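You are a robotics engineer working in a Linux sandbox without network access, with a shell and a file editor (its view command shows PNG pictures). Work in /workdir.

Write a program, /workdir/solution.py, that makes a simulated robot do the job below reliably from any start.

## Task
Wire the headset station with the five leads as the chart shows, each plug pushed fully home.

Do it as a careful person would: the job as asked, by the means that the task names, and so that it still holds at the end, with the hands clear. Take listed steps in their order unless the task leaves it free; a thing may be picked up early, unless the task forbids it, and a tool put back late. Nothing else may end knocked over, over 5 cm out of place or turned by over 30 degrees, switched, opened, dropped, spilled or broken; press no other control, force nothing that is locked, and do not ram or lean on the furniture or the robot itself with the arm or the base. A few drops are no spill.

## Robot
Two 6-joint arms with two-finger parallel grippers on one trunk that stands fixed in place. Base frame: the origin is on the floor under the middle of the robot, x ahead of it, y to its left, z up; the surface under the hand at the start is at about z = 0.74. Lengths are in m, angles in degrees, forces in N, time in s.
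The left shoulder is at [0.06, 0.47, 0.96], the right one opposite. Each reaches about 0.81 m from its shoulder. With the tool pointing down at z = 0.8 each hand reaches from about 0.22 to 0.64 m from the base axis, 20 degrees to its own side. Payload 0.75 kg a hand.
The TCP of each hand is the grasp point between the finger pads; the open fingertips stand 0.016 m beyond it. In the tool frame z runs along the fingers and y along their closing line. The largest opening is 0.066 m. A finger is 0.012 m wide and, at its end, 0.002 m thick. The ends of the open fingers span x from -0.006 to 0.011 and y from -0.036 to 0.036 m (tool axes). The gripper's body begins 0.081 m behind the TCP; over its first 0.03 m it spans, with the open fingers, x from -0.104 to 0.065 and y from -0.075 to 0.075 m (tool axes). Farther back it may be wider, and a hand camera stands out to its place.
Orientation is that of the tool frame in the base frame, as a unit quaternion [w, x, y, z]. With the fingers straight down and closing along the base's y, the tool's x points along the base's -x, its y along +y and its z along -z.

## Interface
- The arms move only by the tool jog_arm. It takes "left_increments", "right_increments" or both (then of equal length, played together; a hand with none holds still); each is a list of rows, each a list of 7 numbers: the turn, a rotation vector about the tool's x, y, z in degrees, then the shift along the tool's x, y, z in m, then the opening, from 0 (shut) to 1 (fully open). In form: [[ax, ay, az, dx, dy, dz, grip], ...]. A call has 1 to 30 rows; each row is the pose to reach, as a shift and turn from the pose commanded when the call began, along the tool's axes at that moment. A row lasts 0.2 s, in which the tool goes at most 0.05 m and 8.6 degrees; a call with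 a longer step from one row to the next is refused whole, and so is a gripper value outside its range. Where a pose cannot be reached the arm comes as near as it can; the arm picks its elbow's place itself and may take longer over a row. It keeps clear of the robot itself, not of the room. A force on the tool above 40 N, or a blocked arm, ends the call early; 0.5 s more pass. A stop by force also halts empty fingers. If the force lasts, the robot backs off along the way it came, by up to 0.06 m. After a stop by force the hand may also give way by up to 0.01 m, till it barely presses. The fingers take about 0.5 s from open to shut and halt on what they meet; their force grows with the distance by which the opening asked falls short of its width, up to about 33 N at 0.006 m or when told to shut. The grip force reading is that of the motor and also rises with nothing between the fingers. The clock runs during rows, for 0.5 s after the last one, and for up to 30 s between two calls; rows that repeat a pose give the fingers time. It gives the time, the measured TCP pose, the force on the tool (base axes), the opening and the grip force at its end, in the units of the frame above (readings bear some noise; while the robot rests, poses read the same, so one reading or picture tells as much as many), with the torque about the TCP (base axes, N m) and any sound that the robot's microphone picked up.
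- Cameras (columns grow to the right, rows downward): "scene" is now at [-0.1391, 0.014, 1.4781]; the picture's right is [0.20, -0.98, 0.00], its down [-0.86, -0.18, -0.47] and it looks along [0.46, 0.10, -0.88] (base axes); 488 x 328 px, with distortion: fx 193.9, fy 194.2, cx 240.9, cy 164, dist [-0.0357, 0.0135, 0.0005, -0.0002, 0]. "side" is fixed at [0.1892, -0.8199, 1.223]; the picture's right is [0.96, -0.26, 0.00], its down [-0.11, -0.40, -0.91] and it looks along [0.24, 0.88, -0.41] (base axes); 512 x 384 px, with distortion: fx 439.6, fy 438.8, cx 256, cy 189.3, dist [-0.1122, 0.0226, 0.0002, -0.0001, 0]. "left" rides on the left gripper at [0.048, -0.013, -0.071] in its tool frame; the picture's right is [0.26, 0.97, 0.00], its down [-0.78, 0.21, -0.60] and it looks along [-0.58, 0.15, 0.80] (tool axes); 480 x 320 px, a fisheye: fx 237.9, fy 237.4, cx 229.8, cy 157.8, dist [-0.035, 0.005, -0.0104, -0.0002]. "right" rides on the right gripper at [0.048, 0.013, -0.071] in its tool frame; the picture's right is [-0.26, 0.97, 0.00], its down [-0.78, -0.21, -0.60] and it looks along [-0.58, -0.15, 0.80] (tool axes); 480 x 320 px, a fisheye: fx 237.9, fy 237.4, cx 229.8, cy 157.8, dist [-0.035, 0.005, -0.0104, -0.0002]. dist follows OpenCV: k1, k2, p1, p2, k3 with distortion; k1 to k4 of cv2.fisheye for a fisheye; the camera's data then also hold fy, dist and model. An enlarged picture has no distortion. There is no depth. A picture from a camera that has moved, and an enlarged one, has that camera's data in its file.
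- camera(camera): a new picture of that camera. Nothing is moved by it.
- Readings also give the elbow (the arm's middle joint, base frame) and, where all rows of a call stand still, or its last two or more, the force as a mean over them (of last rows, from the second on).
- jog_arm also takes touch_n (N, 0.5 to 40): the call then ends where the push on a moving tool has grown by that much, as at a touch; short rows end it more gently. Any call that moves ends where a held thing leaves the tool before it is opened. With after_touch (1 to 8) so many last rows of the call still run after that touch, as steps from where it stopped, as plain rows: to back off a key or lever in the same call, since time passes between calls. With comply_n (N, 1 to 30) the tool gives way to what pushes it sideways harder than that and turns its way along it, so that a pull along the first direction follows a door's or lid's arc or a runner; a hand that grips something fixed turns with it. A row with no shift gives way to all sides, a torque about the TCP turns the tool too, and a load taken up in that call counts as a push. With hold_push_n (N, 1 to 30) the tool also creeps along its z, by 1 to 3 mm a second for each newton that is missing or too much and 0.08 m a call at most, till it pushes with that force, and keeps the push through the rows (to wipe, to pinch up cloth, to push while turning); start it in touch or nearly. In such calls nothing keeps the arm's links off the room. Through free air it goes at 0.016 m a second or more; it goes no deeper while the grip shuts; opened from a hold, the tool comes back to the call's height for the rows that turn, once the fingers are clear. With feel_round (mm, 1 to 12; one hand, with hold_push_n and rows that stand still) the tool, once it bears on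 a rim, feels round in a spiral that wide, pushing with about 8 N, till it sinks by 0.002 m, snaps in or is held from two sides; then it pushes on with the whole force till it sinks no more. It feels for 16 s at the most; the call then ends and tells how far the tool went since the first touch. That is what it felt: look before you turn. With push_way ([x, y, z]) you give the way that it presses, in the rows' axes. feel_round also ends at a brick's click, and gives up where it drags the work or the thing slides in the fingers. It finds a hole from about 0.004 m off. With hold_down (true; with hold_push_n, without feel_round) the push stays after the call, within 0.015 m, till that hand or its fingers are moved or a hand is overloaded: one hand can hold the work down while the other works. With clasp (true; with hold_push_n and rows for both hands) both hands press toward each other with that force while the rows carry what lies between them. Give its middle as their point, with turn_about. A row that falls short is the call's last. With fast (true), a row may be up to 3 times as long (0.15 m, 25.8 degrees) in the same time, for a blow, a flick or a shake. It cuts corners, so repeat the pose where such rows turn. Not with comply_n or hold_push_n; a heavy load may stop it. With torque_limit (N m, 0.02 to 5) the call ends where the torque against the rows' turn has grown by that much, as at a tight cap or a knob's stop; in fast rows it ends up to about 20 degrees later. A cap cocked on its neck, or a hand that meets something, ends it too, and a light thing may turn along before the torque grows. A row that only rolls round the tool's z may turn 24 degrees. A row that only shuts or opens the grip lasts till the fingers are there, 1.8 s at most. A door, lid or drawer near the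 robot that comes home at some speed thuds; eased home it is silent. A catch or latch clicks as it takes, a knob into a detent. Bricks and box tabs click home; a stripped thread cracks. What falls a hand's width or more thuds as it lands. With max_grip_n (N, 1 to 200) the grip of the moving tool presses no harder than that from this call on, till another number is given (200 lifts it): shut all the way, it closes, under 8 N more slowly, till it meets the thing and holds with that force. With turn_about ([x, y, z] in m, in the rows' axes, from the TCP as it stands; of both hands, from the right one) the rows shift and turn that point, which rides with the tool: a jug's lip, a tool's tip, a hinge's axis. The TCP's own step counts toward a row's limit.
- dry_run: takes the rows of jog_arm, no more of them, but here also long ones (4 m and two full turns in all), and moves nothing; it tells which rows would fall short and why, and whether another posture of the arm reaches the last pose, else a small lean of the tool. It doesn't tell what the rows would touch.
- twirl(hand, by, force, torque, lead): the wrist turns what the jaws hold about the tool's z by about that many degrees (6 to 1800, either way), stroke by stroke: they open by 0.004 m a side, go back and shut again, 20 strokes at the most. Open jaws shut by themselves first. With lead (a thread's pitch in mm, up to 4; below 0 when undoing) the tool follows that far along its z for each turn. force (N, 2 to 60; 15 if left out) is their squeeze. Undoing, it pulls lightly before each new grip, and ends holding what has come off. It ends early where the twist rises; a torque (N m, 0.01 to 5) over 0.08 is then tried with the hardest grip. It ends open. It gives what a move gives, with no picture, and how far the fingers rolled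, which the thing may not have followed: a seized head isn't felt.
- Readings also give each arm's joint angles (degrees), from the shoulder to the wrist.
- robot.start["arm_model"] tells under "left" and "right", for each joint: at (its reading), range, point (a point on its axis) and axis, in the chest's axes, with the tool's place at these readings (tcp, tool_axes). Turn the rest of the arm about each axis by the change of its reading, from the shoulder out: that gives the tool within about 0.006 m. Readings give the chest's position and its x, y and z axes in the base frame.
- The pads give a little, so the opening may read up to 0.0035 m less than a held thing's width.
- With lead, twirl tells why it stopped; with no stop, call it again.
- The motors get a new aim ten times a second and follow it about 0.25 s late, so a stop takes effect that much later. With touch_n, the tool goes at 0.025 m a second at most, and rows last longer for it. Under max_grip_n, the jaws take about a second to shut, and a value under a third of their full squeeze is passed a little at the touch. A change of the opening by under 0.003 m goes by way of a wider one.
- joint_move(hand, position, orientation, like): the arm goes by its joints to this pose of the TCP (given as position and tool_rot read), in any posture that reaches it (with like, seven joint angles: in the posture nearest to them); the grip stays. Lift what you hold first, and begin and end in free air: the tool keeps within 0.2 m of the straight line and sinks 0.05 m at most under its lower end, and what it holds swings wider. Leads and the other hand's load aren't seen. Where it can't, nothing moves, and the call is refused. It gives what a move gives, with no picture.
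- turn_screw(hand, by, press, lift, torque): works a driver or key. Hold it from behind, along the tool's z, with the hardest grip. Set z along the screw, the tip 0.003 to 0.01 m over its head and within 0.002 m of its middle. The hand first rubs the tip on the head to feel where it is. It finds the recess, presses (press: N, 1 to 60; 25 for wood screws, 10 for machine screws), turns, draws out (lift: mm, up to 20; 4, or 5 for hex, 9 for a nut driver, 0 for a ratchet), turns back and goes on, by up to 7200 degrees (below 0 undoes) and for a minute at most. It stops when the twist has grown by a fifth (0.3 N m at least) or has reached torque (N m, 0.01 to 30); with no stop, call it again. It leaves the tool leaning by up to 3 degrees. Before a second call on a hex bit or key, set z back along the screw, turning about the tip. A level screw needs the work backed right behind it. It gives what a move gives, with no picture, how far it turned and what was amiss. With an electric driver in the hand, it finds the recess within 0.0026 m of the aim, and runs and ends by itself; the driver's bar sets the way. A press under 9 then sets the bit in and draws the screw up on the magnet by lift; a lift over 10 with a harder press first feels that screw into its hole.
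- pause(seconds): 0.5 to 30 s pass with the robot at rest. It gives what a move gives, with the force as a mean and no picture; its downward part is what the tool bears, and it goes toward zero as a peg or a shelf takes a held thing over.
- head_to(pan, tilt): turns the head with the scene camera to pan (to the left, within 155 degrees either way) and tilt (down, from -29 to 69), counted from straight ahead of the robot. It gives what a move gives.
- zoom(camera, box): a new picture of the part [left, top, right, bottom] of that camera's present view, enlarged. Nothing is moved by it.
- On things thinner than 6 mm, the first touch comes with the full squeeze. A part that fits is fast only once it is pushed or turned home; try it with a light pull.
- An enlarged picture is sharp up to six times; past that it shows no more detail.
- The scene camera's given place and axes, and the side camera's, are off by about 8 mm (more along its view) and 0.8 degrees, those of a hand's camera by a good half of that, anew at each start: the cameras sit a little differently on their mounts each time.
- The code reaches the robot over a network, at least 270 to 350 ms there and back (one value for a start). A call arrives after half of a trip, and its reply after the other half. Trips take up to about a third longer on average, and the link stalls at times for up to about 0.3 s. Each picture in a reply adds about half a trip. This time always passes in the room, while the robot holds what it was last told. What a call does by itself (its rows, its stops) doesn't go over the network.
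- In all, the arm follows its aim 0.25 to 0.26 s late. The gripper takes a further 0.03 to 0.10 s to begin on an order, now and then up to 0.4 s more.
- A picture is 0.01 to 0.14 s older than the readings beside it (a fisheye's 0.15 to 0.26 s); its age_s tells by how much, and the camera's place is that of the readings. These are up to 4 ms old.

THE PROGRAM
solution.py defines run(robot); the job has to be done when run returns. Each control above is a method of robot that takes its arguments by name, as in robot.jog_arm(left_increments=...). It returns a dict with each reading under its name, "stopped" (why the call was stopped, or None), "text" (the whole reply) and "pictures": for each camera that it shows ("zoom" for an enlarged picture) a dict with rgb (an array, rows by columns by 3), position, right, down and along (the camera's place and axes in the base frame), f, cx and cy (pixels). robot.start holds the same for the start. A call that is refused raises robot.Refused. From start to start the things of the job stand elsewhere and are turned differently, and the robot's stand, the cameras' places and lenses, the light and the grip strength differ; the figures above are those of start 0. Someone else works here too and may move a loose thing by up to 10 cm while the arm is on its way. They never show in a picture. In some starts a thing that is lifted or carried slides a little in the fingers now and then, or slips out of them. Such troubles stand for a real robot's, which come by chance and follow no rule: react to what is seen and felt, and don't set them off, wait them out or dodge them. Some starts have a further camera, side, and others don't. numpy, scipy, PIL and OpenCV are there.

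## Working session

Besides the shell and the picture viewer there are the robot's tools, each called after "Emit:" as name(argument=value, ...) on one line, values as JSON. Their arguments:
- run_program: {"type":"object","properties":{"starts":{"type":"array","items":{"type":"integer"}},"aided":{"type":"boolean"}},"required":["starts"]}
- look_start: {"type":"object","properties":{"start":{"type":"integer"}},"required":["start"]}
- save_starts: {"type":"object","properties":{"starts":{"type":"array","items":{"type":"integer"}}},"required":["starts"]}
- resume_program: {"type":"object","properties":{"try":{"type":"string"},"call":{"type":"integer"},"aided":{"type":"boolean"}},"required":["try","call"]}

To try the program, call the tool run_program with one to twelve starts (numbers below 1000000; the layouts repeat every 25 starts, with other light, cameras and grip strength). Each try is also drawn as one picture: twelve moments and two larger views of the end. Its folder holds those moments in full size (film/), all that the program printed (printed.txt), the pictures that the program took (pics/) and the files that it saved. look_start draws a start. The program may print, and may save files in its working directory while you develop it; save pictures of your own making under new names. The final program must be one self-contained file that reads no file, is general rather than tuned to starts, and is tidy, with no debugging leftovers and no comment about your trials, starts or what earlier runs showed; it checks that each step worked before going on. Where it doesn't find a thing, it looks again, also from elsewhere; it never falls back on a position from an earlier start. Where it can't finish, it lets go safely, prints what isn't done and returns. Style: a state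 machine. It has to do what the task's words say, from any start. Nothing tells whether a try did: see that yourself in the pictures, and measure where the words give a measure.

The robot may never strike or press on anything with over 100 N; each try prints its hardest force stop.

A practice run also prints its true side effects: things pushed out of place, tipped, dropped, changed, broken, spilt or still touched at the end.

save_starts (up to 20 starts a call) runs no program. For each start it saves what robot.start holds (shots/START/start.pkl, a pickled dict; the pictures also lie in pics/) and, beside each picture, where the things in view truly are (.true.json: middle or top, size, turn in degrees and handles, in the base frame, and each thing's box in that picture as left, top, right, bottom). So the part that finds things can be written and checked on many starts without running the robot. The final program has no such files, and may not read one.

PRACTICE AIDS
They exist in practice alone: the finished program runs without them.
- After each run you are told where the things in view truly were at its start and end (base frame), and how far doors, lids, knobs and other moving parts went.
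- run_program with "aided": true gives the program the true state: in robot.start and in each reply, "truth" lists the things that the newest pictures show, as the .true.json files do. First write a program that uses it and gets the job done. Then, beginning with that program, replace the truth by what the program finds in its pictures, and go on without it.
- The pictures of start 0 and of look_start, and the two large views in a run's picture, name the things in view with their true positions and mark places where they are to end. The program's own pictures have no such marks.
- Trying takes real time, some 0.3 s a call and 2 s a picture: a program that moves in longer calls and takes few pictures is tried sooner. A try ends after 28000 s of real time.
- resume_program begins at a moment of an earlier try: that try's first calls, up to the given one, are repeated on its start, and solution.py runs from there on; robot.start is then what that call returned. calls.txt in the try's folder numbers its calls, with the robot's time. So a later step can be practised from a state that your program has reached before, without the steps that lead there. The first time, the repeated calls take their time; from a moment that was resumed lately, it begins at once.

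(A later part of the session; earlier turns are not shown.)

```bash
cd /workdir; cat src/60_plan.py; cat src/50_arm.py
```

```text
# ---------------------------------------------------------------------------------------------
# Planning: which lead comes next, which hand takes a plug, how it holds it, and where it brings it
# ---------------------------------------------------------------------------------------------

TILTS = range(-24, 46, 3)
BACKS = {0.36: 0.35, 0.55: 0.0, 0.75: 0.2, 1.27: 0.7, 1.65: 1.2}      # each with its cost
HAND_BODY = np.vstack([box(np.linspace(-104, 65, 7), np.linspace(-75, 75, 7), (-81, -111)),
                       box((35, 62), (-25, 25), [-68])]) * MM
LEAD_SPAN = 0.27          # a plug is put down no farther than this from its seated other end


@dataclass(frozen=True)
class Hold:
    side: str
    tilt: float           # degrees by which the fingers lean toward the plug's tip
    back: float           # where they cross the plug, in lengths of its body from the front; over 1: on its lead

    @functools.cache
    def tool(self, plug):
        """The tool in the plug's frame, the fingertips just clear of what the plug lies on."""
        tilt = math.radians(self.tilt)
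        height = 5 * abs(math.sin(tilt)) + 0.5 - plug.body[2] / 2
        fingertips = np.array([-self.back * plug.body[0] - height * math.tan(tilt), 0, height]) * MM
        return aim(fingertips, 0, self.tilt) @ up(-16)

    @property
    def cost(self):
        return ((self.tilt - 21) / 45) ** 2 + BACKS[self.back]


HOLDS = [Hold(side, tilt, back) for side in SIDE for tilt in TILTS for back in BACKS]


@dataclass
class Plan:
    cost: float
    hold: Hold
    spot: np.ndarray      # where the plug is put down on the way; None if it goes to its socket


@functools.cache
def hand_points(opening):
    """Points on the surface of a hand that is open by so many mm, in the tool frame."""
    shares = np.linspace(0, 1, 9)[:, None, None]
    finger = (FINGER[:4] * (1 - shares) + FINGER[4:] * shares).reshape(-1, 3)
    return np.vstack([*fingers(opening * MM, (finger, KNUCKLE)), HAND_BODY])


def finger_gaps(table, lying, back):
    """For the right and the left finger: how far from the plug's axis it best goes down, and how much it meets."""
    half = lying.shape.body[1] / 2 if back < 1 else BOOT[1]
    gaps, along = np.array([1.8, 3, 5]), -back * lying.shape.body[0] + np.arange(-8, 7, 1.5)
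    result = []
    for side in (-1, 1):
        swept = np.array([box(along, side * (half + np.linspace(0.8, gap + 3, 8)), [0]) for gap in gaps]) * MM
        crowded = table.clutter(apply(lying.pose, swept), lying)
        best = np.argmin(crowded * (1 + gaps / 30) - 0.035 * gaps)
        result.append((half + gaps[best], np.min(crowded * (gaps + 2) / 6 + 0.02 * (5 - gaps))))
    return result


class Planner:
    def __init__(self, station):
        self.station = station
        self.tables = []          # the latest views of the whole table
        self.failed = []          # grasps that have failed: how the plug lay, and the hold
        self.refused = []         # pushes that have failed: the socket and the hold

    def pose_cost(self, side, tool, opening, apart_from=None):
        """How awkward a tool pose is, for the arm and for what stands near; infinite if it won't do."""
        cost = float(strain(side, tool))
        if cost == math.inf:
            return cost
        room = min(self.station.clearance(apply(tool, hand_points(opening)), apart_from),
                   apply(tool, HAND_BODY)[:, 2].min() - TABLE)
        return cost + max(1 - room / (8 * MM), 0) ** 2 if room > 1 * MM else math.inf

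    def viewpoint(self, target, sides=tuple(SIDE)):
        """The easiest hand and tool pose for a look at a front from above and before it."""
        options = [(side, aim(target + [-back, 0, 0.065], 0, tilt), abs(tilt - 24) / 60 + 8 * (back - 0.03))
                   for side in sides for tilt in range(12, 41, 4) for back in (0.03, 0.05)]
        return min(options, key=lambda option: option[2] + self.pose_cost(*option[:2], 66))[:2]

    def covering(self, colour, places):
        """From 0 to 1 for each place: how surely it will lie under or inside a lead's loop once that is seated."""
        ends = np.array([self.station.home(socket)[:2, 3] for socket in CHART if socket.colour == colour])
        before, beside = np.moveaxis(np.abs(places[..., :2] - ends.mean(axis=0)), -1, 0)
        half = abs(ends[0, 1] - ends[1, 1]) / 2
        margin = np.interp(before, (0.06, 0.1), (0.05, 0.035))
        return np.clip((0.235 - 0.3 * half - before) / 0.04, 0, 1) * np.clip((half + margin - beside) / 0.03, 0, 1)

    def lead_order(self, colours, loose):
        """The order in which the fewest loose plugs have to make way for loops; outer ones do so more easily."""
        ys = [lying.middle[1] for lying in loose.values()]
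        burden = Counter()
        for (socket, lying), colour in itertools.product(loose.items(), colours):
            between = sum(other.colour != socket.colour and y > lying.middle[1] for other, y in zip(loose, ys))
            outer = between in (0, sum(other.colour != socket.colour for other in loose))
            burden[colour, socket.colour] += self.covering(colour, lying.middle) * (1 if outer else 2.5)
        return min(itertools.permutations(colours),
                   key=lambda order: sum(burden[pair] for pair in itertools.combinations(order, 2)))

    def seatings(self, socket):
        """The holds with which a plug can be pushed into a socket, and their costs."""
        plug, home = socket.plug, self.station.home(socket)
        refused = [hold for other, hold in self.refused if other == socket]
        costs = {hold: self.pose_cost(hold.side, home @ ahead(1) @ hold.tool(plug), plug.body[1] + 10, socket)
                 + strain(hold.side, home @ ahead(5) @ hold.tool(plug)) / 4
                 + sum(0.6 for other in refused if other.side == hold.side and abs(hold.tilt - other.tilt) < 7)
                 for hold in HOLDS if hold.tilt > 0 and hold.back < 1}
        return {hold: cost for hold, cost in costs.items() if cost < math.inf}

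    def picks(self, lying, tables):
        """The holds with which a lying plug can be taken, and their costs."""
        crowding = {back: max(sum(met for _, met in finger_gaps(table, lying, back)) for table in tables)
                    for back in BACKS}
        failed = [hold for other, hold in self.failed if other.apart(lying) < 20 * MM]
        costs = {hold: self.pose_cost(hold.side, lying.pose @ hold.tool(lying.shape), lying.shape.body[1] + 10)
                 + hold.cost + 3 * crowding[hold.back]
                 + sum(0.9 * (hold.back == other.back) + 0.5 * (abs(hold.tilt - other.tilt) < 10) for other in failed)
                 for hold in HOLDS}
        return {hold: cost for hold, cost in costs.items() if cost < math.inf}

    def tugging(self, socket, lying):
        """A stretch of a lead by which its loose plug can be drawn into the open, and the hold for it; or None."""
        def cost(stretch):
            place = stretch.middle
            if partner(socket) in self.station.filled:
                astray = -min(np.linalg.norm(place - self.station.home(partner(socket))[:3, 3]), 0.2)
            else:
                astray = 0 if lying is None else stretch.apart(lying)
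            tried = sum(other.apart(stretch) < 20 * MM for other, _ in self.failed)
            return 20 * astray + 30 * abs(self.station.gap(place) - 0.09) + 0.5 * tried - 2 * stretch.score

        stretches = [stretch for table in self.tables for stretch in table.stretches(socket.colour)
                     if stretch.middle[0] > 0.36 and self.station.gap(stretch.middle) > 0.06]
        for stretch in sorted(stretches, key=cost)[:4]:
            picks = {hold: cost for hold, cost in self.picks(stretch, self.tables).items() if hold.back == 0.55}
            if picks:
                return stretch, min(picks, key=picks.get)
        return None

    def spots(self, socket, lying):
        """Poses in which a plug might be put down, each turned as its lead would pull it, and their costs."""
        station, home = self.station, self.station.home(partner(socket))
        seated = partner(socket) in station.filled
        height = TABLE + socket.plug.body[2] / 2 * MM
        places = box(np.arange(0.33, station.lane() - 0.01, 0.015), np.arange(-0.52, 0.53, 0.015), [height])
        if seated:
            places = places[np.linalg.norm(places - home[:3, 3], axis=1) < LEAD_SPAN]
        x, y, _ = (places - apply(home if seated else levelled(lying.pose), [-0.13, 0, 0])).T
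        spots = pose(places, turn("z", 0.6 * np.degrees(np.arctan2(y, np.maximum(x, 0.05)))))
        room = apply(spots, box(np.arange(-62, 18, 3), np.arange(-21, 22, 3), [0]) * MM)
        clutter = np.max([table.clutter(room, lying) for table in self.tables], axis=0)
        unseen = 1 - np.any([table.shows(room) for table in self.tables], axis=0).mean(axis=1)
        return spots, 5 * clutter + 2 * unseen + np.linalg.norm(places - lying.pose[:3, 3], axis=1)

    def stepped(self, lying, step):
        """Poses in which a plug might be put down, shifted and headed about as a step says, and their costs."""
        length, _, height = lying.shape.body
        back, yaw, _ = box(np.arange(0, 0.09, 0.01), (-20, -10, 0, 10, 20), [0]).T
        middle = (lying.middle + step[:3, 3]) * [1, 1, 0] + [0, 0, TABLE + height / 2 * MM]
        spots = pose(middle - back[:, None] * step[:3, 0], turn("z", heading(step) + yaw)) @ ahead(length / 2)
        return spots, np.where(spots[:, 0, 3] < self.station.lane() + 0.02, 25 * back + np.abs(yaw) / 30, math.inf)

    def onward(self, socket, spots, seatings):
        """What it will cost to bring a plug from each spot to its socket, should it turn a little when let go."""
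        options = [(hold, cost + hold.cost) for hold, cost in seatings.items() if hold.back == 0.55]
        costs = [np.min([np.full(len(spots), 6.0)] + [
            cost + strain(hold.side, spots @ pose([0.01, 0, 0], turn("z", yaw)) @ hold.tool(socket.plug))
            for hold, cost in options], axis=0) for yaw in (-20, 20)]
        return np.mean(costs, axis=0) + np.linalg.norm((spots - self.station.home(socket))[:, :3, 3], axis=1)

    def relay(self, shape, picks, spots, costs):
        """The best plan that puts a plug down on one of these spots, or None. One on its side is rolled over."""
        roll = min(math.degrees(math.atan2(*shape.body[1:])) + 10, 48)
        releases, plans = [spots], []
        if shape.tipped:
            releases = [up(7) @ spots @ pose(rotation=turn("x", way * roll)) for way in (-1, 1)]
        for hold, release in itertools.product(sorted(picks, key=picks.get)[:60], releases):
            totals = picks[hold] + costs + strain(hold.side, release @ hold.tool(shape))
            plans += [Plan(totals[index], hold, release[index]) for index in np.argsort(totals)[:3]]
        for plan in sorted(plans, key=lambda plan: plan.cost):
            tool = plan.spot @ plan.hold.tool(shape)
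            if plan.cost + self.pose_cost(plan.hold.side, tool, shape.body[1] + 10) < math.inf:
                return plan
        return None

    def plans(self, socket, lying, picks, make_way):
        """The best direct plan of each hand and the best by way of a spot; only the last if the plug is to make way."""
        spots, costs = self.spots(socket, lying)
        plans = []
        if make_way:
            middles = spots[:, :3, 3] - 0.016 * spots[:, :3, 0]
            costs = costs + 4 * np.max([self.covering(colour, middles) for colour in make_way], axis=0)
        else:
            seatings = self.seatings(socket)
            costs = costs + self.onward(socket, spots, seatings)
            for side in SIDE if not lying.shape.tipped else ():
                direct = [Plan(cost + picks[hold], hold, None) for hold, cost in seatings.items()
                          if hold in picks and hold.side == side]
                plans.append(min(direct, key=lambda plan: plan.cost, default=None))
        return [plan for plan in plans + [self.relay(lying.shape, picks, spots, costs)] if plan is not None]
# ---------------------------------------------------------------------------------------------
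# Moving an arm whose joints are soft and stick
# ---------------------------------------------------------------------------------------------

ROW_SHIFT, ROW_TURN = 0.048, 8.3
LAG_DOUBT = np.array([0.07, 0.3, 0.16, 0.08, 0.12, 0.1])      # degrees
STIFFNESS = np.array([165, 250, 400, 42, 170, 10])            # N m per radian
BEYOND = np.array([20, 0.3, 15, 20, 3.5, 4.5])                # how far past its planned range a joint is commanded


def usual_lag(side, joints):
    """By how many degrees each joint trails its command: while its angle falls, and while it rises."""
    reach = np.linalg.norm((apply(forward(side, joints), [0, 0, -HAND_LENGTH]) - shoulder(side))[:2])
    return np.array([[-0.15, -5.2 * reach, -0.7, -0.18, -0.42, -0.28],
                     [0.15, 0.55 - 1.75 * reach, 0.15, 0.18, 0.15, 0.28]])


class Arm:
    """One arm. It learns how its joints trail their commands, and commands them ahead by that much."""

    def __init__(self, robot, side):
        self.robot, self.side = robot, side
        self.slant = np.eye(3)                # how the tool is truly turned against its reading
        self.extra_lag = np.zeros((2, 6))
        self.lag_doubt = np.diag(np.tile(LAG_DOUBT, 2) ** 2)
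        self.heard = []                       # the snaps and pops of latches, in their order
        self.read(robot.start)
        self.lose_command()
        self.opening = min(self.width, FULL_OPENING)

    @property
    def pose(self):
        return pose(self.reading[:3, 3], self.slant @ self.reading[:3, :3])

    def read(self, reply):
        joints = np.delete(np.array(reply[self.side + "_joint angles"], float), 2)
        slope = jacobian(self.side, joints)[:3]
        gain = slope.T @ np.linalg.inv(slope @ slope.T + np.eye(3) * (0.1 * MM / 0.05) ** 2)
        self.joints = joints + gain @ (reply[self.side + "_position"] - forward(self.side, joints)[:3, 3])
        self.reading = forward(self.side, self.joints)
        self.width = reply[self.side + "_width"]
        for told in reply["text"].splitlines():
            self.heard += re.findall("snap|pop", told) if "heard" in told else []

    def lose_command(self):
        """After a stop the arm stays where it is, on a command that is known only roughly."""
        self.command, self.adrift = forward(self.side, self.joints + self.lag(self.joints, 0)), True

    def swing_to(self, goal):
        """Goes by the joints through free air. After it the command is known exactly."""
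        x, y, z, w = Rotation.from_matrix(goal[:3, :3]).as_quat().tolist()
        reply = self.robot.joint_move(hand=self.side, position=goal[:3, 3].tolist(), orientation=[w, x, y, z],
                                      like=np.insert(backward(self.side, goal), 2, 0).tolist())
        self.read(reply)
        self.command, self.adrift = goal, False
        if reply["stopped"]:
            self.lose_command()

    def settle(self):
        """In free air, makes a command that was lost known again."""
        if self.adrift:
            with contextlib.suppress(self.robot.Refused):
                self.swing_to(up(3) @ self.command)

    def play(self, poses):
        """Commands these poses as they are, one a row. False if the arm was stopped or fell short."""
        rows = [row for leg in itertools.pairwise([self.command] + poses) for row in line(*leg, ROW_SHIFT, ROW_TURN)]
        for first in range(0, len(rows), 30):
            part = rows[first:first + 30]
            steps = [step_of(inverse(self.command) @ goal) for goal in part]
            grip = float(self.opening / FULL_OPENING)
            increments = [[*np.degrees(step[3:]).tolist(), *step[:3].tolist(), grip] for step in steps]
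            reply = self.robot.jog_arm(**{self.side + "_increments": increments})
            self.read(reply)
            self.command = part[-1]
            if reply["stopped"] or "out of reach" in reply["text"]:
                self.lose_command()
                return False
        return True

    def lag(self, joints, ways):
        """The lag of joints that fall (-1), rest (0) or rise (1)."""
        falling, rising = usual_lag(self.side, joints) + self.extra_lag
        return (falling + rising + ways * (rising - falling)) / 2

    def follow(self, path, free=True, bend=0.0):
        """Takes the tool itself through these poses. Free: it is to touch nothing. Bend: added to the joints' aims."""
        joints = [backward(self.side, pose(goal[:3, 3], self.slant.T @ goal[:3, :3])) for goal in path]
        joints = np.unwrap([self.joints] + joints, period=360, axis=0)
        steps = np.diff(joints, axis=0)
        ways = np.sign(steps) * (np.abs(steps) * len(path) > 0.03)
        aims = [there + self.lag(there, way) for there, way in zip(joints, [ways[0], *ways])]
        aims += [aims[-1]] * 2 + [joints[-1] + self.lag(joints[-1], 0)]
        aims = np.clip(np.array(aims) + bend, LOWEST - BEYOND, HIGHEST + BEYOND)
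        done = self.play([forward(self.side, angles) for angles in aims])
        travel = min(np.abs(steps[:, :3]).sum(axis=0).max() / 20, 1.0)
        self.lag_doubt += np.diag(np.tile(LAG_DOUBT, 2) * (0.12 + 0.5 * travel)) ** 2
        if done and free and not self.adrift:
            self.learn(joints[-1] - self.joints, ways[-1] * (ways[-1] * steps[-5:].sum(axis=0) > 0.06))
        return done

    def learn(self, short, ways):
        seen = np.hstack([np.diag(ways < 0), np.diag(ways > 0)]).astype(float)
        blur = np.linalg.pinv(jacobian(self.side, self.joints)) * spread(0.25, 0.05)
        noise = blur @ blur.T + np.diag(np.where(ways == 0, 2.0, 0.03) ** 2)
        gain = self.lag_doubt @ seen.T @ np.linalg.inv(seen @ self.lag_doubt @ seen.T + noise)
        self.extra_lag += np.clip((gain @ short).reshape(2, 6), -2.5 * LAG_DOUBT, 2.5 * LAG_DOUBT)
        self.extra_lag = np.clip(self.extra_lag, -4 * LAG_DOUBT, 4 * LAG_DOUBT)
        self.lag_doubt -= gain @ seen @ self.lag_doubt

    def move(self, goal, shift=0.02, free=True):
        return self.follow(line(self.pose, goal, shift), free)

    def press(self, goal, frame, newtons):
        """Takes the tool toward the goal, with the joints bent so that it pushes along a frame's x axis alone."""
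        force = newtons * frame[:3, 0]
        load = np.concatenate([force, np.cross((frame - self.pose)[:3, 3], force)])
        torques = np.degrees(jacobian(self.side, self.joints)).T @ load
        return self.follow(line(self.pose, goal, 0.002), False, np.degrees(torques / STIFFNESS))

    def travel(self, goal, height, shift=0.035):
        """Goes up to a height, across, and down to the goal. True if it came near."""
        def raised(tool):
            return pose([0, 0, max(height - tool[2, 3], 0)]) @ tool

        for _ in range(3):
            if self.adrift:
                self.move(raised(self.pose))
                self.settle()
            top, over = raised(self.pose), raised(goal)
            path = line(self.pose, top) + [top] if distance(self.pose, top) > 4 * MM else []
            path += sweep(self.side, top, over, shift)
            path += [over] + line(over, goal, 0.015) if distance(over, goal) > 4 * MM else []
            self.follow(path)
            if distance(self.pose, goal) < 12 * MM:
                return True
        return False

    def grip(self, opening, rows=3):
        self.opening = min(max(opening, 0.0), FULL_OPENING)
        return self.play([self.command] * rows)
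```

```bash
cd /workdir; cat src/42_station.py src/45_table.py; cat tmp/trap1.py; cat exp.py; cat mkexp.sh
```

```text
# ---------------------------------------------------------------------------------------------
# The station: the chart, and what is known of the devices and sockets
# ---------------------------------------------------------------------------------------------

@dataclass(frozen=True)
class Socket:
    colour: str
    device: Device
    port: Port
    plug: Plug

    def __str__(self):
        return f"{self.colour} lead, {self.device.name} {self.port.label}"


COLOURS = ("white", "yellow", "black", "red", "blue")
CHART = tuple(Socket(colour, DEVICES[name], DEVICES[name].port(label), plug) for colour, name, label, plug in (
    ("white", "charger", "INPUT", USB_C), ("white", "power supply", "USB", USB_A),
    ("red", "power supply", "DC", BARREL), ("red", "link unit", "DC", BARREL),
    ("black", "link unit", "VIDEO", HDMI), ("black", "mini computer", "VIDEO", HDMI),
    ("blue", "link unit", "USB", USB_A), ("blue", "mini computer", "USB", USB_A),
    ("yellow", "mini computer", "LAN", RJ45), ("yellow", "router", "LAN", RJ45)))

DEVICE_GAP = 0.045        # between neighbours in the row, roughly
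ANTENNAS = np.array([[0.06, -0.04, 0.0], [0.1, 0.04, 0.1]])
PLATFORM = np.array([[-0.3, -0.7, 0.0], [0.175, 0.7, 0.85]])


def partner(socket):
    return next(other for other in CHART if other.colour == socket.colour and other != socket)


def case(device):
    """The lowest and the highest corner of a device's case, in its frame."""
    depth, width, height = np.array(device.size) * MM
    return np.array([[0, -width / 2, -SOCKET_HEIGHT], [depth, width / 2, height - SOCKET_HEIGHT]])


def envelope(plug):
    """The same for a plug's body and boot."""
    length, width, height = np.array(plug.body) * MM
    return np.array([[-length - BOOT[0] * MM, -width / 2, -height / 2], [0, width / 2, height / 2]])


class Station:
    def __init__(self, link_middle):
        """Begins with a guess at the row of devices, from the middle of the link unit."""
        link = DEVICES["link unit"]
        widths = np.array([device.size[1] * MM + DEVICE_GAP for device in DEVICES.values()])
        places = dict(zip(DEVICES.values(), widths / 2 - np.cumsum(widths)))
        self.fronts = {device: pose(link_middle + [-link.size[0] / 2 * MM, y - places[link], 0])
                       for device, y in places.items()}
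        self.found = set()        # devices whose front a hand camera has measured
        self.filled = set()       # sockets with a plug in them

    def shift(self, device, step):
        """Corrects a front by a measured step, and along with it those that are still guessed."""
        for other in set(self.fronts) - self.found | {device}:
            self.fronts[other] = pose(step) @ self.fronts[other]
        self.found.add(device)

    def straighten(self):
        """Turns every front square to the row that the measured ones make."""
        places = np.array([self.fronts[device][:3, 3] for device in self.found])
        x, y, _ = (places - places.mean(axis=0)).T
        facing = turn("z", -math.degrees(math.atan2(x @ y, y @ y + 0.1)))
        self.fronts = {device: pose(front[:3, 3], facing) for device, front in self.fronts.items()}

    def home(self, socket):
        """The pose of a plug that is fully home in a socket."""
        return self.fronts[socket.device] @ pose([0, socket.port.y * MM, 0])

    def boxes(self, apart_from=None):
        """What stands on the table: the frame and the two corners of each thing's box."""
        return ([(front, case(device)) for device, front in self.fronts.items()]
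                + [(self.home(socket), envelope(socket.plug)) for socket in self.filled - {apart_from}])

    def solids(self):
        margin = np.array([[-1, -3, -1], [1, 3, 3]]) * MM
        return [apply(frame, box(*(corners + margin).T)) for frame, corners in self.boxes()]

    def clearance(self, points, apart_from=None):
        """How near the points come to a device, a seated plug or the robot's platform."""
        nearest, others = math.inf, [(self.fronts[DEVICES["router"]], ANTENNAS), (pose(), PLATFORM)]
        for frame, (low, high) in self.boxes(apart_from) + others:
            local = apply(inverse(frame), points)
            nearest = min(nearest, np.maximum(low - local, local - high).max(axis=1).min())
        return nearest

    def gap(self, places):
        """How far each place on the table lies from the nearest device."""
        gaps = []
        for device, front in self.fronts.items():
            local, (low, high) = apply(inverse(front), places)[..., :2], case(device)[:, :2]
            gaps.append(np.linalg.norm(np.maximum(np.maximum(low - local, local - high), 0), axis=-1))
        return np.min(gaps, axis=0)

    def faces(self, places):
        """Which places lie on the part of the table before the devices."""
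        x, y, _ = np.array([front[:3, 3] for front in self.fronts.values()])[::-1].T
        return (places[..., 0] < np.interp(places[..., 1], y, x) + 0.008) & (np.abs(places[..., 1] - y.mean()) < 0.52)

    def lane(self):
        """The x up to which a plug can be carried along the row."""
        return min(front[0, 3] for front in self.fronts.values()) - 0.055


# ---------------------------------------------------------------------------------------------
# Finding things on the table
# ---------------------------------------------------------------------------------------------

HEADROOM = 0.35           # in log brightness; with less than this left above the table, white is clipped


@functools.cache
def plug_probes(plug):
    """Points of a lying plug, from its middle: on its body, along its lead, clear of it, ahead of it."""
    length, width, height = np.array(plug.body) * [0.5, 0.5, 0.5 if not plug.round else 0.2]
    body = np.vstack([box(np.linspace(2.5 - length, length - 2.5, 5), (1.5 - width, 0, width - 1.5), [height - 0.5]),
                      box((7 - length, length - 7), (2 - width, width - 2), [3 - height])])
    lead = np.vstack([box([-length - back], np.array([-1, 0, 1]) * max(back / 9, 1.3), [1])
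                      for back in (6, 10, 14, 19, 25, 31)])
    beyond = box(length + plug.tip[0] + np.array([2, 5, 8, 11]), (-1.3, 0, 1.3), [0])
    beside = np.vstack([box(np.linspace(2 - length, length - 2, 4), [width + 3], (-height, height)),
                        box((-length - 4, -length - 8), [7.5], (-height, height)),
                        box([length + 3.5], [width - 1], (-height, height))])
    clear = np.vstack([beside, beside * [1, -1, 1]])
    return [(points * MM).astype(np.float32) for points in (body, lead, clear, beyond)]


def plug_score(body, lead, clear, beyond):
    """How well the tints at the probes agree with a plug, from 0 to 1; a row for each pose."""
    level = np.maximum(np.median(body, axis=1, keepdims=True), 1.0)

    def share(values, gain):
        return np.minimum(gain * values / level, 1).mean(axis=1)

    lead, beyond = (values.reshape(len(values), -1, 3).max(axis=2) for values in (lead, beyond))
    sides = [share(side, 1) for side in np.split(clear.reshape(len(clear), -1, 2).min(axis=2), 2, axis=1)]
    crowded = 0.75 * np.minimum(*sides) + 0.25 * np.maximum(*sides)
    return share(body, 1.4) ** 2 * (0.4 + 0.6 * share(lead, 1.6)) - crowded - 0.15 * share(beyond, 1.6)


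class Tabletop:
    """What a view shows of the table: for each colour of lead, how surely each pixel has it."""

    def __init__(self, view, station, nearest):
        """Nearest: the least x at which the view shows the table."""
        self.view, self.station = view, station
        places = view.on_level(TABLE)
        solids = [apply(inverse(view.pose), solid) for solid in station.solids()]
        hidden = view.hidden | view.covered([solid for solid in solids if solid[:, 2].min() > 0.01], 2)
        self.seen = (hidden == 0) & (places[..., 0] > nearest) & station.faces(places)
        self.seen[[0, -1]] = self.seen[:, [0, -1]] = False
        self.gap = station.gap(places).astype(np.float32)
        middle = view.on_level(TABLE, np.array([view.width, view.height]) / 2)
        self.scale = view.f / np.linalg.norm(middle - view.pose[:3, 3])
        red, green, blue = np.moveaxis(self.contrast(), -1, 0)
        light, chroma = (red + green + blue) / 3, np.maximum(np.abs(red - green), np.abs(blue - green))
        headroom = light + np.log((255 + 6) / (view.grey + 6))
        bright = np.minimum(light, self.narrow(light, 45)) * HEADROOM / np.clip(headroom, HEADROOM / 3, HEADROOM)

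        def above(value, low, high, most=1.0):
            return np.clip((value - low) / (high - low), 0, most)

        self.tints = {"blue": above(blue - red, 0.3, 0.6, 1.5),
                      "red": above(red - green, 0.3, 0.6, 1.5),
                      "yellow": above(green - blue, 0.35, 0.7, 1.5) * above(green - red, -0.6, -0.4),
                      "white": above(bright, 0.08, 0.24, 2.5) * above(-chroma, -0.3, -0.15),
                      "black": above(-light, 0.25, 0.55, 4.0) * above(-chroma, -0.4, -0.25)}
        unlike_shade = [tint - 0.4 * (colour == "black") for colour, tint in self.tints.items()]
        self.anything = (np.max(unlike_shade, axis=0).clip(0, 1) * self.seen).astype(np.float32)

    def contrast(self):
        """The logarithm of each pixel's colour less that of the table, which darkens toward the devices."""
        logs, known = np.log(self.view.smooth + 6), self.seen[::4, ::4]
        if known.sum() < 20:
            return 0 * logs
        u, v = np.meshgrid(np.linspace(-0.5, 0.5, self.view.width), np.linspace(-0.5, 0.5, self.view.height))
        shades = [np.exp(-self.gap / breadth) for breadth in (0.012, 0.04)]
        terms = np.stack([np.ones_like(u), u, v, u * u, u * v, v * v, *shades], axis=-1)
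        rows, values = terms[::4, ::4][known], logs[::4, ::4][known]
        usual = np.vstack([np.median(values, axis=0), np.zeros((5, 3)), np.full((2, 3), -0.15)])
        shading, firmness = usual, np.diag([0, 1, 1, 3, 3, 3, 1, 1])
        for tolerance in (0.3, 0.2, 0.15, 0.1, 0.1):
            error = np.linalg.norm(values - rows @ shading, axis=1, keepdims=True)
            weighted = (rows / (1 + (error / tolerance) ** 2) ** 2).T
            shading = np.linalg.solve(weighted @ rows + firmness, weighted @ values + firmness @ usual)
        return (logs - terms @ shading).astype(np.float32)

    def clutter(self, points, apart_from=None):
        """For each row of points of the base frame, the share behind which a lead or plug shows."""
        anything = self.anything
        if apart_from is not None:
            placed = inverse(self.view.pose) @ apart_from.pose
            own = [apply(placed, solid) for solid in plug_with_lead(apart_from.shape)]
            anything = anything * (1 - self.view.covered(own, max(0.6 * MM * self.view.f / own[0][0, 2], 1)))
        return sample(anything, self.view.pixels_of(points)).mean(axis=1)

    def shows(self, points):
        return self.view.visible(self.view.pixels_of(points), ~self.seen)

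    def tint(self, colour):
        return np.where(self.seen, self.tints[colour], 0.45).astype(np.float32)

    def narrow(self, image, millimetres):
        """What stands out in an image and is no wider than that, unlike shade or a lamp's glare."""
        size = round(millimetres * MM * self.scale) | 1
        return cv2.morphologyEx(image, cv2.MORPH_TOPHAT, np.ones((size, size)))

    def strands(self, colour):
        """The tint of what is as thin as a lead."""
        return self.narrow(self.tint(colour), 10) * self.seen

    def strands_at(self, colour, places):
        """The same, from 0 to 1, at places on the table; it is highest along the middle of a lead."""
        pixels = self.view.pixels_of(places)
        strands = cv2.GaussianBlur(self.narrow(self.tints[colour], 10).clip(0, 1), (0, 0), 0.8 * MM * self.scale)
        return sample(strands, pixels) * self.view.visible(pixels)

    def seeds(self, colour, near):
        """Where something of a colour lies that is thicker than a lead; first what is near a place, if given."""
        view = self.view
        thick = cv2.distanceTransform((self.tint(colour) > 0.5).astype(np.uint8), cv2.DIST_L2, 3)
        v, u = np.nonzero((thick >= 0.9 * cv2.dilate(thick, np.ones((3, 3)))) & (thick > 1))
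        places = view.on_level(TABLE + 6 * MM, np.stack([u, v], axis=1))
        radii = thick[v, u] * apply(inverse(view.pose), places)[:, 2] / view.f
        merit = np.where(radii > 3 * MM, np.minimum(radii, 10 * MM) + np.minimum(self.gap[v, u], 0.03) / 5, 0)
        if near is not None:
            merit /= 1 + np.linalg.norm(places - near, axis=1) / 0.05
        seeds = []
        while len(seeds) < 14 and merit.any():
            seeds.append(places[merit.argmax()])
            merit[np.linalg.norm(places - seeds[-1], axis=1) < 13 * MM] = 0
        return seeds

    def plugs(self, colour, shape, near=None):
        """The likely plugs of a colour and shape that lie on the table, best first."""
        tint, found = self.tint(colour), []
        in_the_open, strands = tint * np.clip(self.gap / 0.015 - 0.5, 0, 1), self.strands(colour)
        shifts = box(range(-14, 15, 2), range(-14, 15, 2), [shape.body[2] / 2 - 6]) * MM
        turns = turn("z", np.arange(0, 360, 6))
        for seed in self.seeds(colour, near):
            values = []
            for probes, image in zip(plug_probes(shape), (tint, strands, in_the_open, strands)):
                pixels = self.view.pixels_of((seed + shifts)[:, None, None] + (turns @ probes.T).transpose(0, 2, 1))
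                values.append(sample(image, pixels.reshape(-1, len(probes), 2)))
            behind = (seed + shifts[:, None] - 0.035 * turns[:, :, 0]).reshape(-1, 3)
            score = plug_score(*values) + np.tile(0.03 * (turns[:, 0, 0] - 1), len(shifts)) - 0.18 * shape.tipped
            score -= 0.5 * np.clip(1 - self.station.gap(behind) / 0.04, 0, 1)
            for _ in range(2):
                shift, way = divmod(int(score.argmax()), len(turns))
                middle = pose(seed + shifts[shift], turns[way])
                found.append(Lying(shape, middle @ ahead(shape.body[0] / 2), float(score.max())))
                score[np.repeat(np.linalg.norm(shifts - shifts[shift], axis=1) < 11 * MM, len(turns))] = 0
        return distinct([lying for lying in found if lying.score > 0.3])

    def stretches(self, colour):
        """Pieces of a lead that run toward the devices; those score best that have nothing beside them."""
        strands = self.strands(colour).clip(0, 1)
        v, u = np.nonzero(strands > 0.8)
        if len(u) == 0:
            return []
        places = self.view.on_level(TABLE + 3 * MM, np.stack([u, v], axis=1)[::len(u) // 1500 + 1])
        poses = pose(places[:, None], turn("z", np.arange(-60, 61, 8))).reshape(-1, 4, 4)
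        along = np.arange(-12, 13, 3)
        scores = sample(strands, self.view.pixels_of(apply(poses, box(along, (-1, 0, 1), [0]) * MM))).mean(axis=1)
        scores -= 2 * self.clutter(apply(poses, box(along, (-12, -9, -6, 6, 9, 12), [0]) * MM))
        found = []
        while scores.max() > 0.3:
            middle = poses[scores.argmax()]
            found.append(Lying(STRETCH, middle @ ahead(STRETCH.body[0] / 2), float(scores.max())))
            scores[np.linalg.norm((poses - middle)[:, :3, 3], axis=1) < 10 * MM] = 0
        return found

    def fitted(self, tint, guess, scale=0.0, change=pose()):
        """A plug fitted by its edges, from a guess changed about its middle and shifted along the line of sight."""
        view, shape, half = self.view, guess.shape, ahead(guess.shape.body[0] / 2)
        start = inverse(view.pose) @ guess.pose @ inverse(half) @ change
        start = pose(scale * start[:3, 3]) @ start @ half
        fit = fit_plug(view, shape, start, start, spread(15, [4, 5, 15]))
        rim = outline(view, fit.pose, plug_solids(shape)[0], view.hidden, 0)
        if fit.count < 30 or len(rim.points) < 20:
            return Lying(shape, guess.pose, 0.0)
        inside, outside = (sample(tint, view.project(apply(fit.pose, rim.points + rim.across * step * MM))[None]).mean()
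                           for step in (-1.5, 2))
        middle = view.pose @ fit.pose @ inverse(half)
        lead, tip = (sample(tint, view.pixels_of(apply(middle, points)).reshape(-1, 3, 2)).max(axis=1).mean()
                     for points in plug_probes(shape)[1::2])
        pitch, roll = np.degrees(np.arcsin(middle[2, :2])) * [-1, 1]
        roll *= not shape.round
        height = (middle[2, 3] - TABLE) / MM - shape.body[2] / 2
        odd = 0.04 * shape.tipped + 0.003 * math.hypot(pitch, roll) + 0.04 * max(abs(height - 2) - 10, 0)
        score = fit.share * min(0.5 + 0.7 * inside, 1) - 0.2 * outside - 0.1 * (1 - lead + tip) - odd
        turned = turn("zyx", heading(middle), pitch * (abs(pitch) > 7), roll * (abs(roll) > 12))
        return Lying(shape, pose(middle[:3, 3], turned) @ half, score)

    def measure(self, colour, guesses, rank):
        """The best ranking plug that lies about as guessed; its score tells how well edges and colour agree."""
        tint = self.tint(colour).clip(0, 1)
        tried = [(max((self.fitted(tint, guess, scale) for scale in (-0.07, 0, 0.06)), key=rank), guess)
                 for guess in guesses]
        tried.sort(key=lambda pair: -rank(pair[0]) - pair[1].score / 2)
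        fits = [fit for fit, _ in tried]
        changes, score = [pose(rotation=turn("z", 180))], max(fit.score for fit in fits)
        if score < 0.86:
            changes += [pose(rotation=turn("x", roll)) for roll in (-22, 22)]
        if score < 0.75:
            changes += [ahead(shift) for shift in range(-18, 19, 6)]
            changes += [pose(shift) for shift in box((-9, 0, 9), (-10, -5, 5, 10), [0]) * MM]
            changes += [pose(rotation=turn("y", pitch)) for pitch in (-14, 14)]
        for (fit, guess), change, scale in itertools.product(tried[:3], changes, (-0.04, 0.03)):
            fits.append(self.fitted(tint, fit if fit.score > 0.65 else guess, scale, change))
        best = max(fits, key=rank)
        return max([best, self.fitted(tint, best)], key=rank)


def distinct(found):
    """Lying plugs, best first, without those that overlap a better one."""
    best = []
    for lying in sorted(found, key=lambda lying: -lying.score):
        if not any(other.overlaps(lying) for other in best):
            best.append(lying)
    return best


def find_link_unit(view):
    """The middle of the blue case in a wide view of the table, or None."""
    places = view.on_level(TABLE + SOCKET_HEIGHT)
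    near = (np.abs(places[..., 0] - 0.57) < 0.17) & (np.abs(places[..., 1]) < 0.45)
    logs = np.log(view.smooth + 6)
    blue = logs[..., 2] - logs[..., 0]
    blue = (blue - np.median(blue[near])) * near
    mask = (blue > np.clip(0.45 * cv2.GaussianBlur(blue, (0, 0), 0.02 * view.f).max(), 0.12, 0.35)).astype(np.uint8)
    for operation in (cv2.MORPH_CLOSE, cv2.MORPH_OPEN):
        mask = cv2.morphologyEx(mask, operation, np.ones((3, 3)))
    contours, _ = cv2.findContours(mask, cv2.RETR_EXTERNAL, cv2.CHAIN_APPROX_SIMPLE)
    if not contours:
        return None
    moments = cv2.moments(cv2.convexHull(max(contours, key=cv2.contourArea)))
    if moments["m00"] < 0.006 * view.f ** 2:
        return None
    return view.on_level(TABLE + SOCKET_HEIGHT, np.array([moments["m10"], moments["m01"]]) / moments["m00"])


import sys; sys.path.insert(0,'/workdir/tmp')
from g1 import *
from multiprocessing import Pool
def one(run):
    T=open(f'/workdir/runs/{run}/out.txt').read(); S={int(os.path.basename(p[-1][0])[:3]):p for p in survey_tables(run) if len(p)==2}; out=[]; total=0
    for blk in re.split(r'\n(?=\[\d+ t\d+ r\d+\] survey)',T):
        g=re.search(r'\[(\d+) t\d+ r\d+\] grasp (\w+) lead, (.*?) (\w+) Hold.*?spot (None|\[.*?\]) lying \[(.*?)\] (\S+)',blk); n=re.search(r'lying (\d+) OK',blk)
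        if not g or not n: continue
        k=max([k for k in S if k<int(n[1])],default=None)
        if k is None or int(n[1])-k>4: continue
        total+=1; pair=S[k]; st=station_of(*pair[0][1][2][:2]); sock=next(s for s in CHART if str(s)==f'{g[2]} lead, {g[3]} {g[4]}')
        P=np.array(g[6].split(),float)/1000; h=math.radians(float(g[7])); mid=P-0.016*np.array([math.cos(h),math.sin(h),0])
        seated={s:Lying(s.plug,st.home(s),1.0) for s in st.filled if partner(s) in st.filled and s.colour!=sock.colour}
        ys=sorted([mid[1],st.home(sock)[1,3]])
        seated={s:l for s,l in seated.items() if any(ys[0]-0.04<st.home(e)[1,3]<ys[1]+0.04 for e in (s,partner(s))) or abs(mid[1]-l.middle[1])<0.2 and abs(mid[1]-st.home(partner(s))[1,3])<0.2}
        if not seated: continue
        tabs=tabs_of(pair); C=courses(tabs,seated)
        miss={s.colour for s in seated}-{c.colour for c in C}
        if miss: out.append(f'{run} {k} no course {miss}')
        for c in C:
            pts=c.points[:,:2]; poly=np.vstack([pts,pts[[-1,0]]+[0.06,0]]).astype(np.float32); d=cv2.pointPolygonTest(poly,tuple(mid[:2].tolist()),True)*1000
            ly=np.mean([l.middle[1] for l in c.plugs.values()]); beyond=ys[0]<ly<ys[1]
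            near=(c.points[:,None]+box((-4.5,0,4.5),(-4.5,0,4.5),[0])*MM); touch=np.max([t.strands_at(sock.colour,near) for t in tabs],axis=0).max(axis=1)
            if d>-8 or beyond and touch.max()>0.5: out.append(f'{run} {k} call {g[1]} {sock.colour} {"direct" if g[5]=="None" else "relay"} in {c.colour} d {d:.0f} beyond {beyond} touch {touch.max():.2f} {"POP" if "pop" in blk else ""}')
    return total,out
if __name__=='__main__':
    runs=[f.split('/')[-1] for pat in sys.argv[1].split(',') for f in sorted(glob.glob('/workdir/runs/'+pat)) if os.path.exists(f+'/out.txt')]
    n=0
    with Pool(2) as p:
        for total,out in p.imap(one,runs):
            n+=total
            for o in out: print(o,flush=True)
    print(n,'picks',len(runs),'runs')
def run(robot):
    W=Wiring(begin(robot)); traced(W,W.calibrate,lambda W,n:n=='survey' and sum(W.setbacks.values())>=14)
cat src/*.py xlib5.py exp.py > solution.py
```

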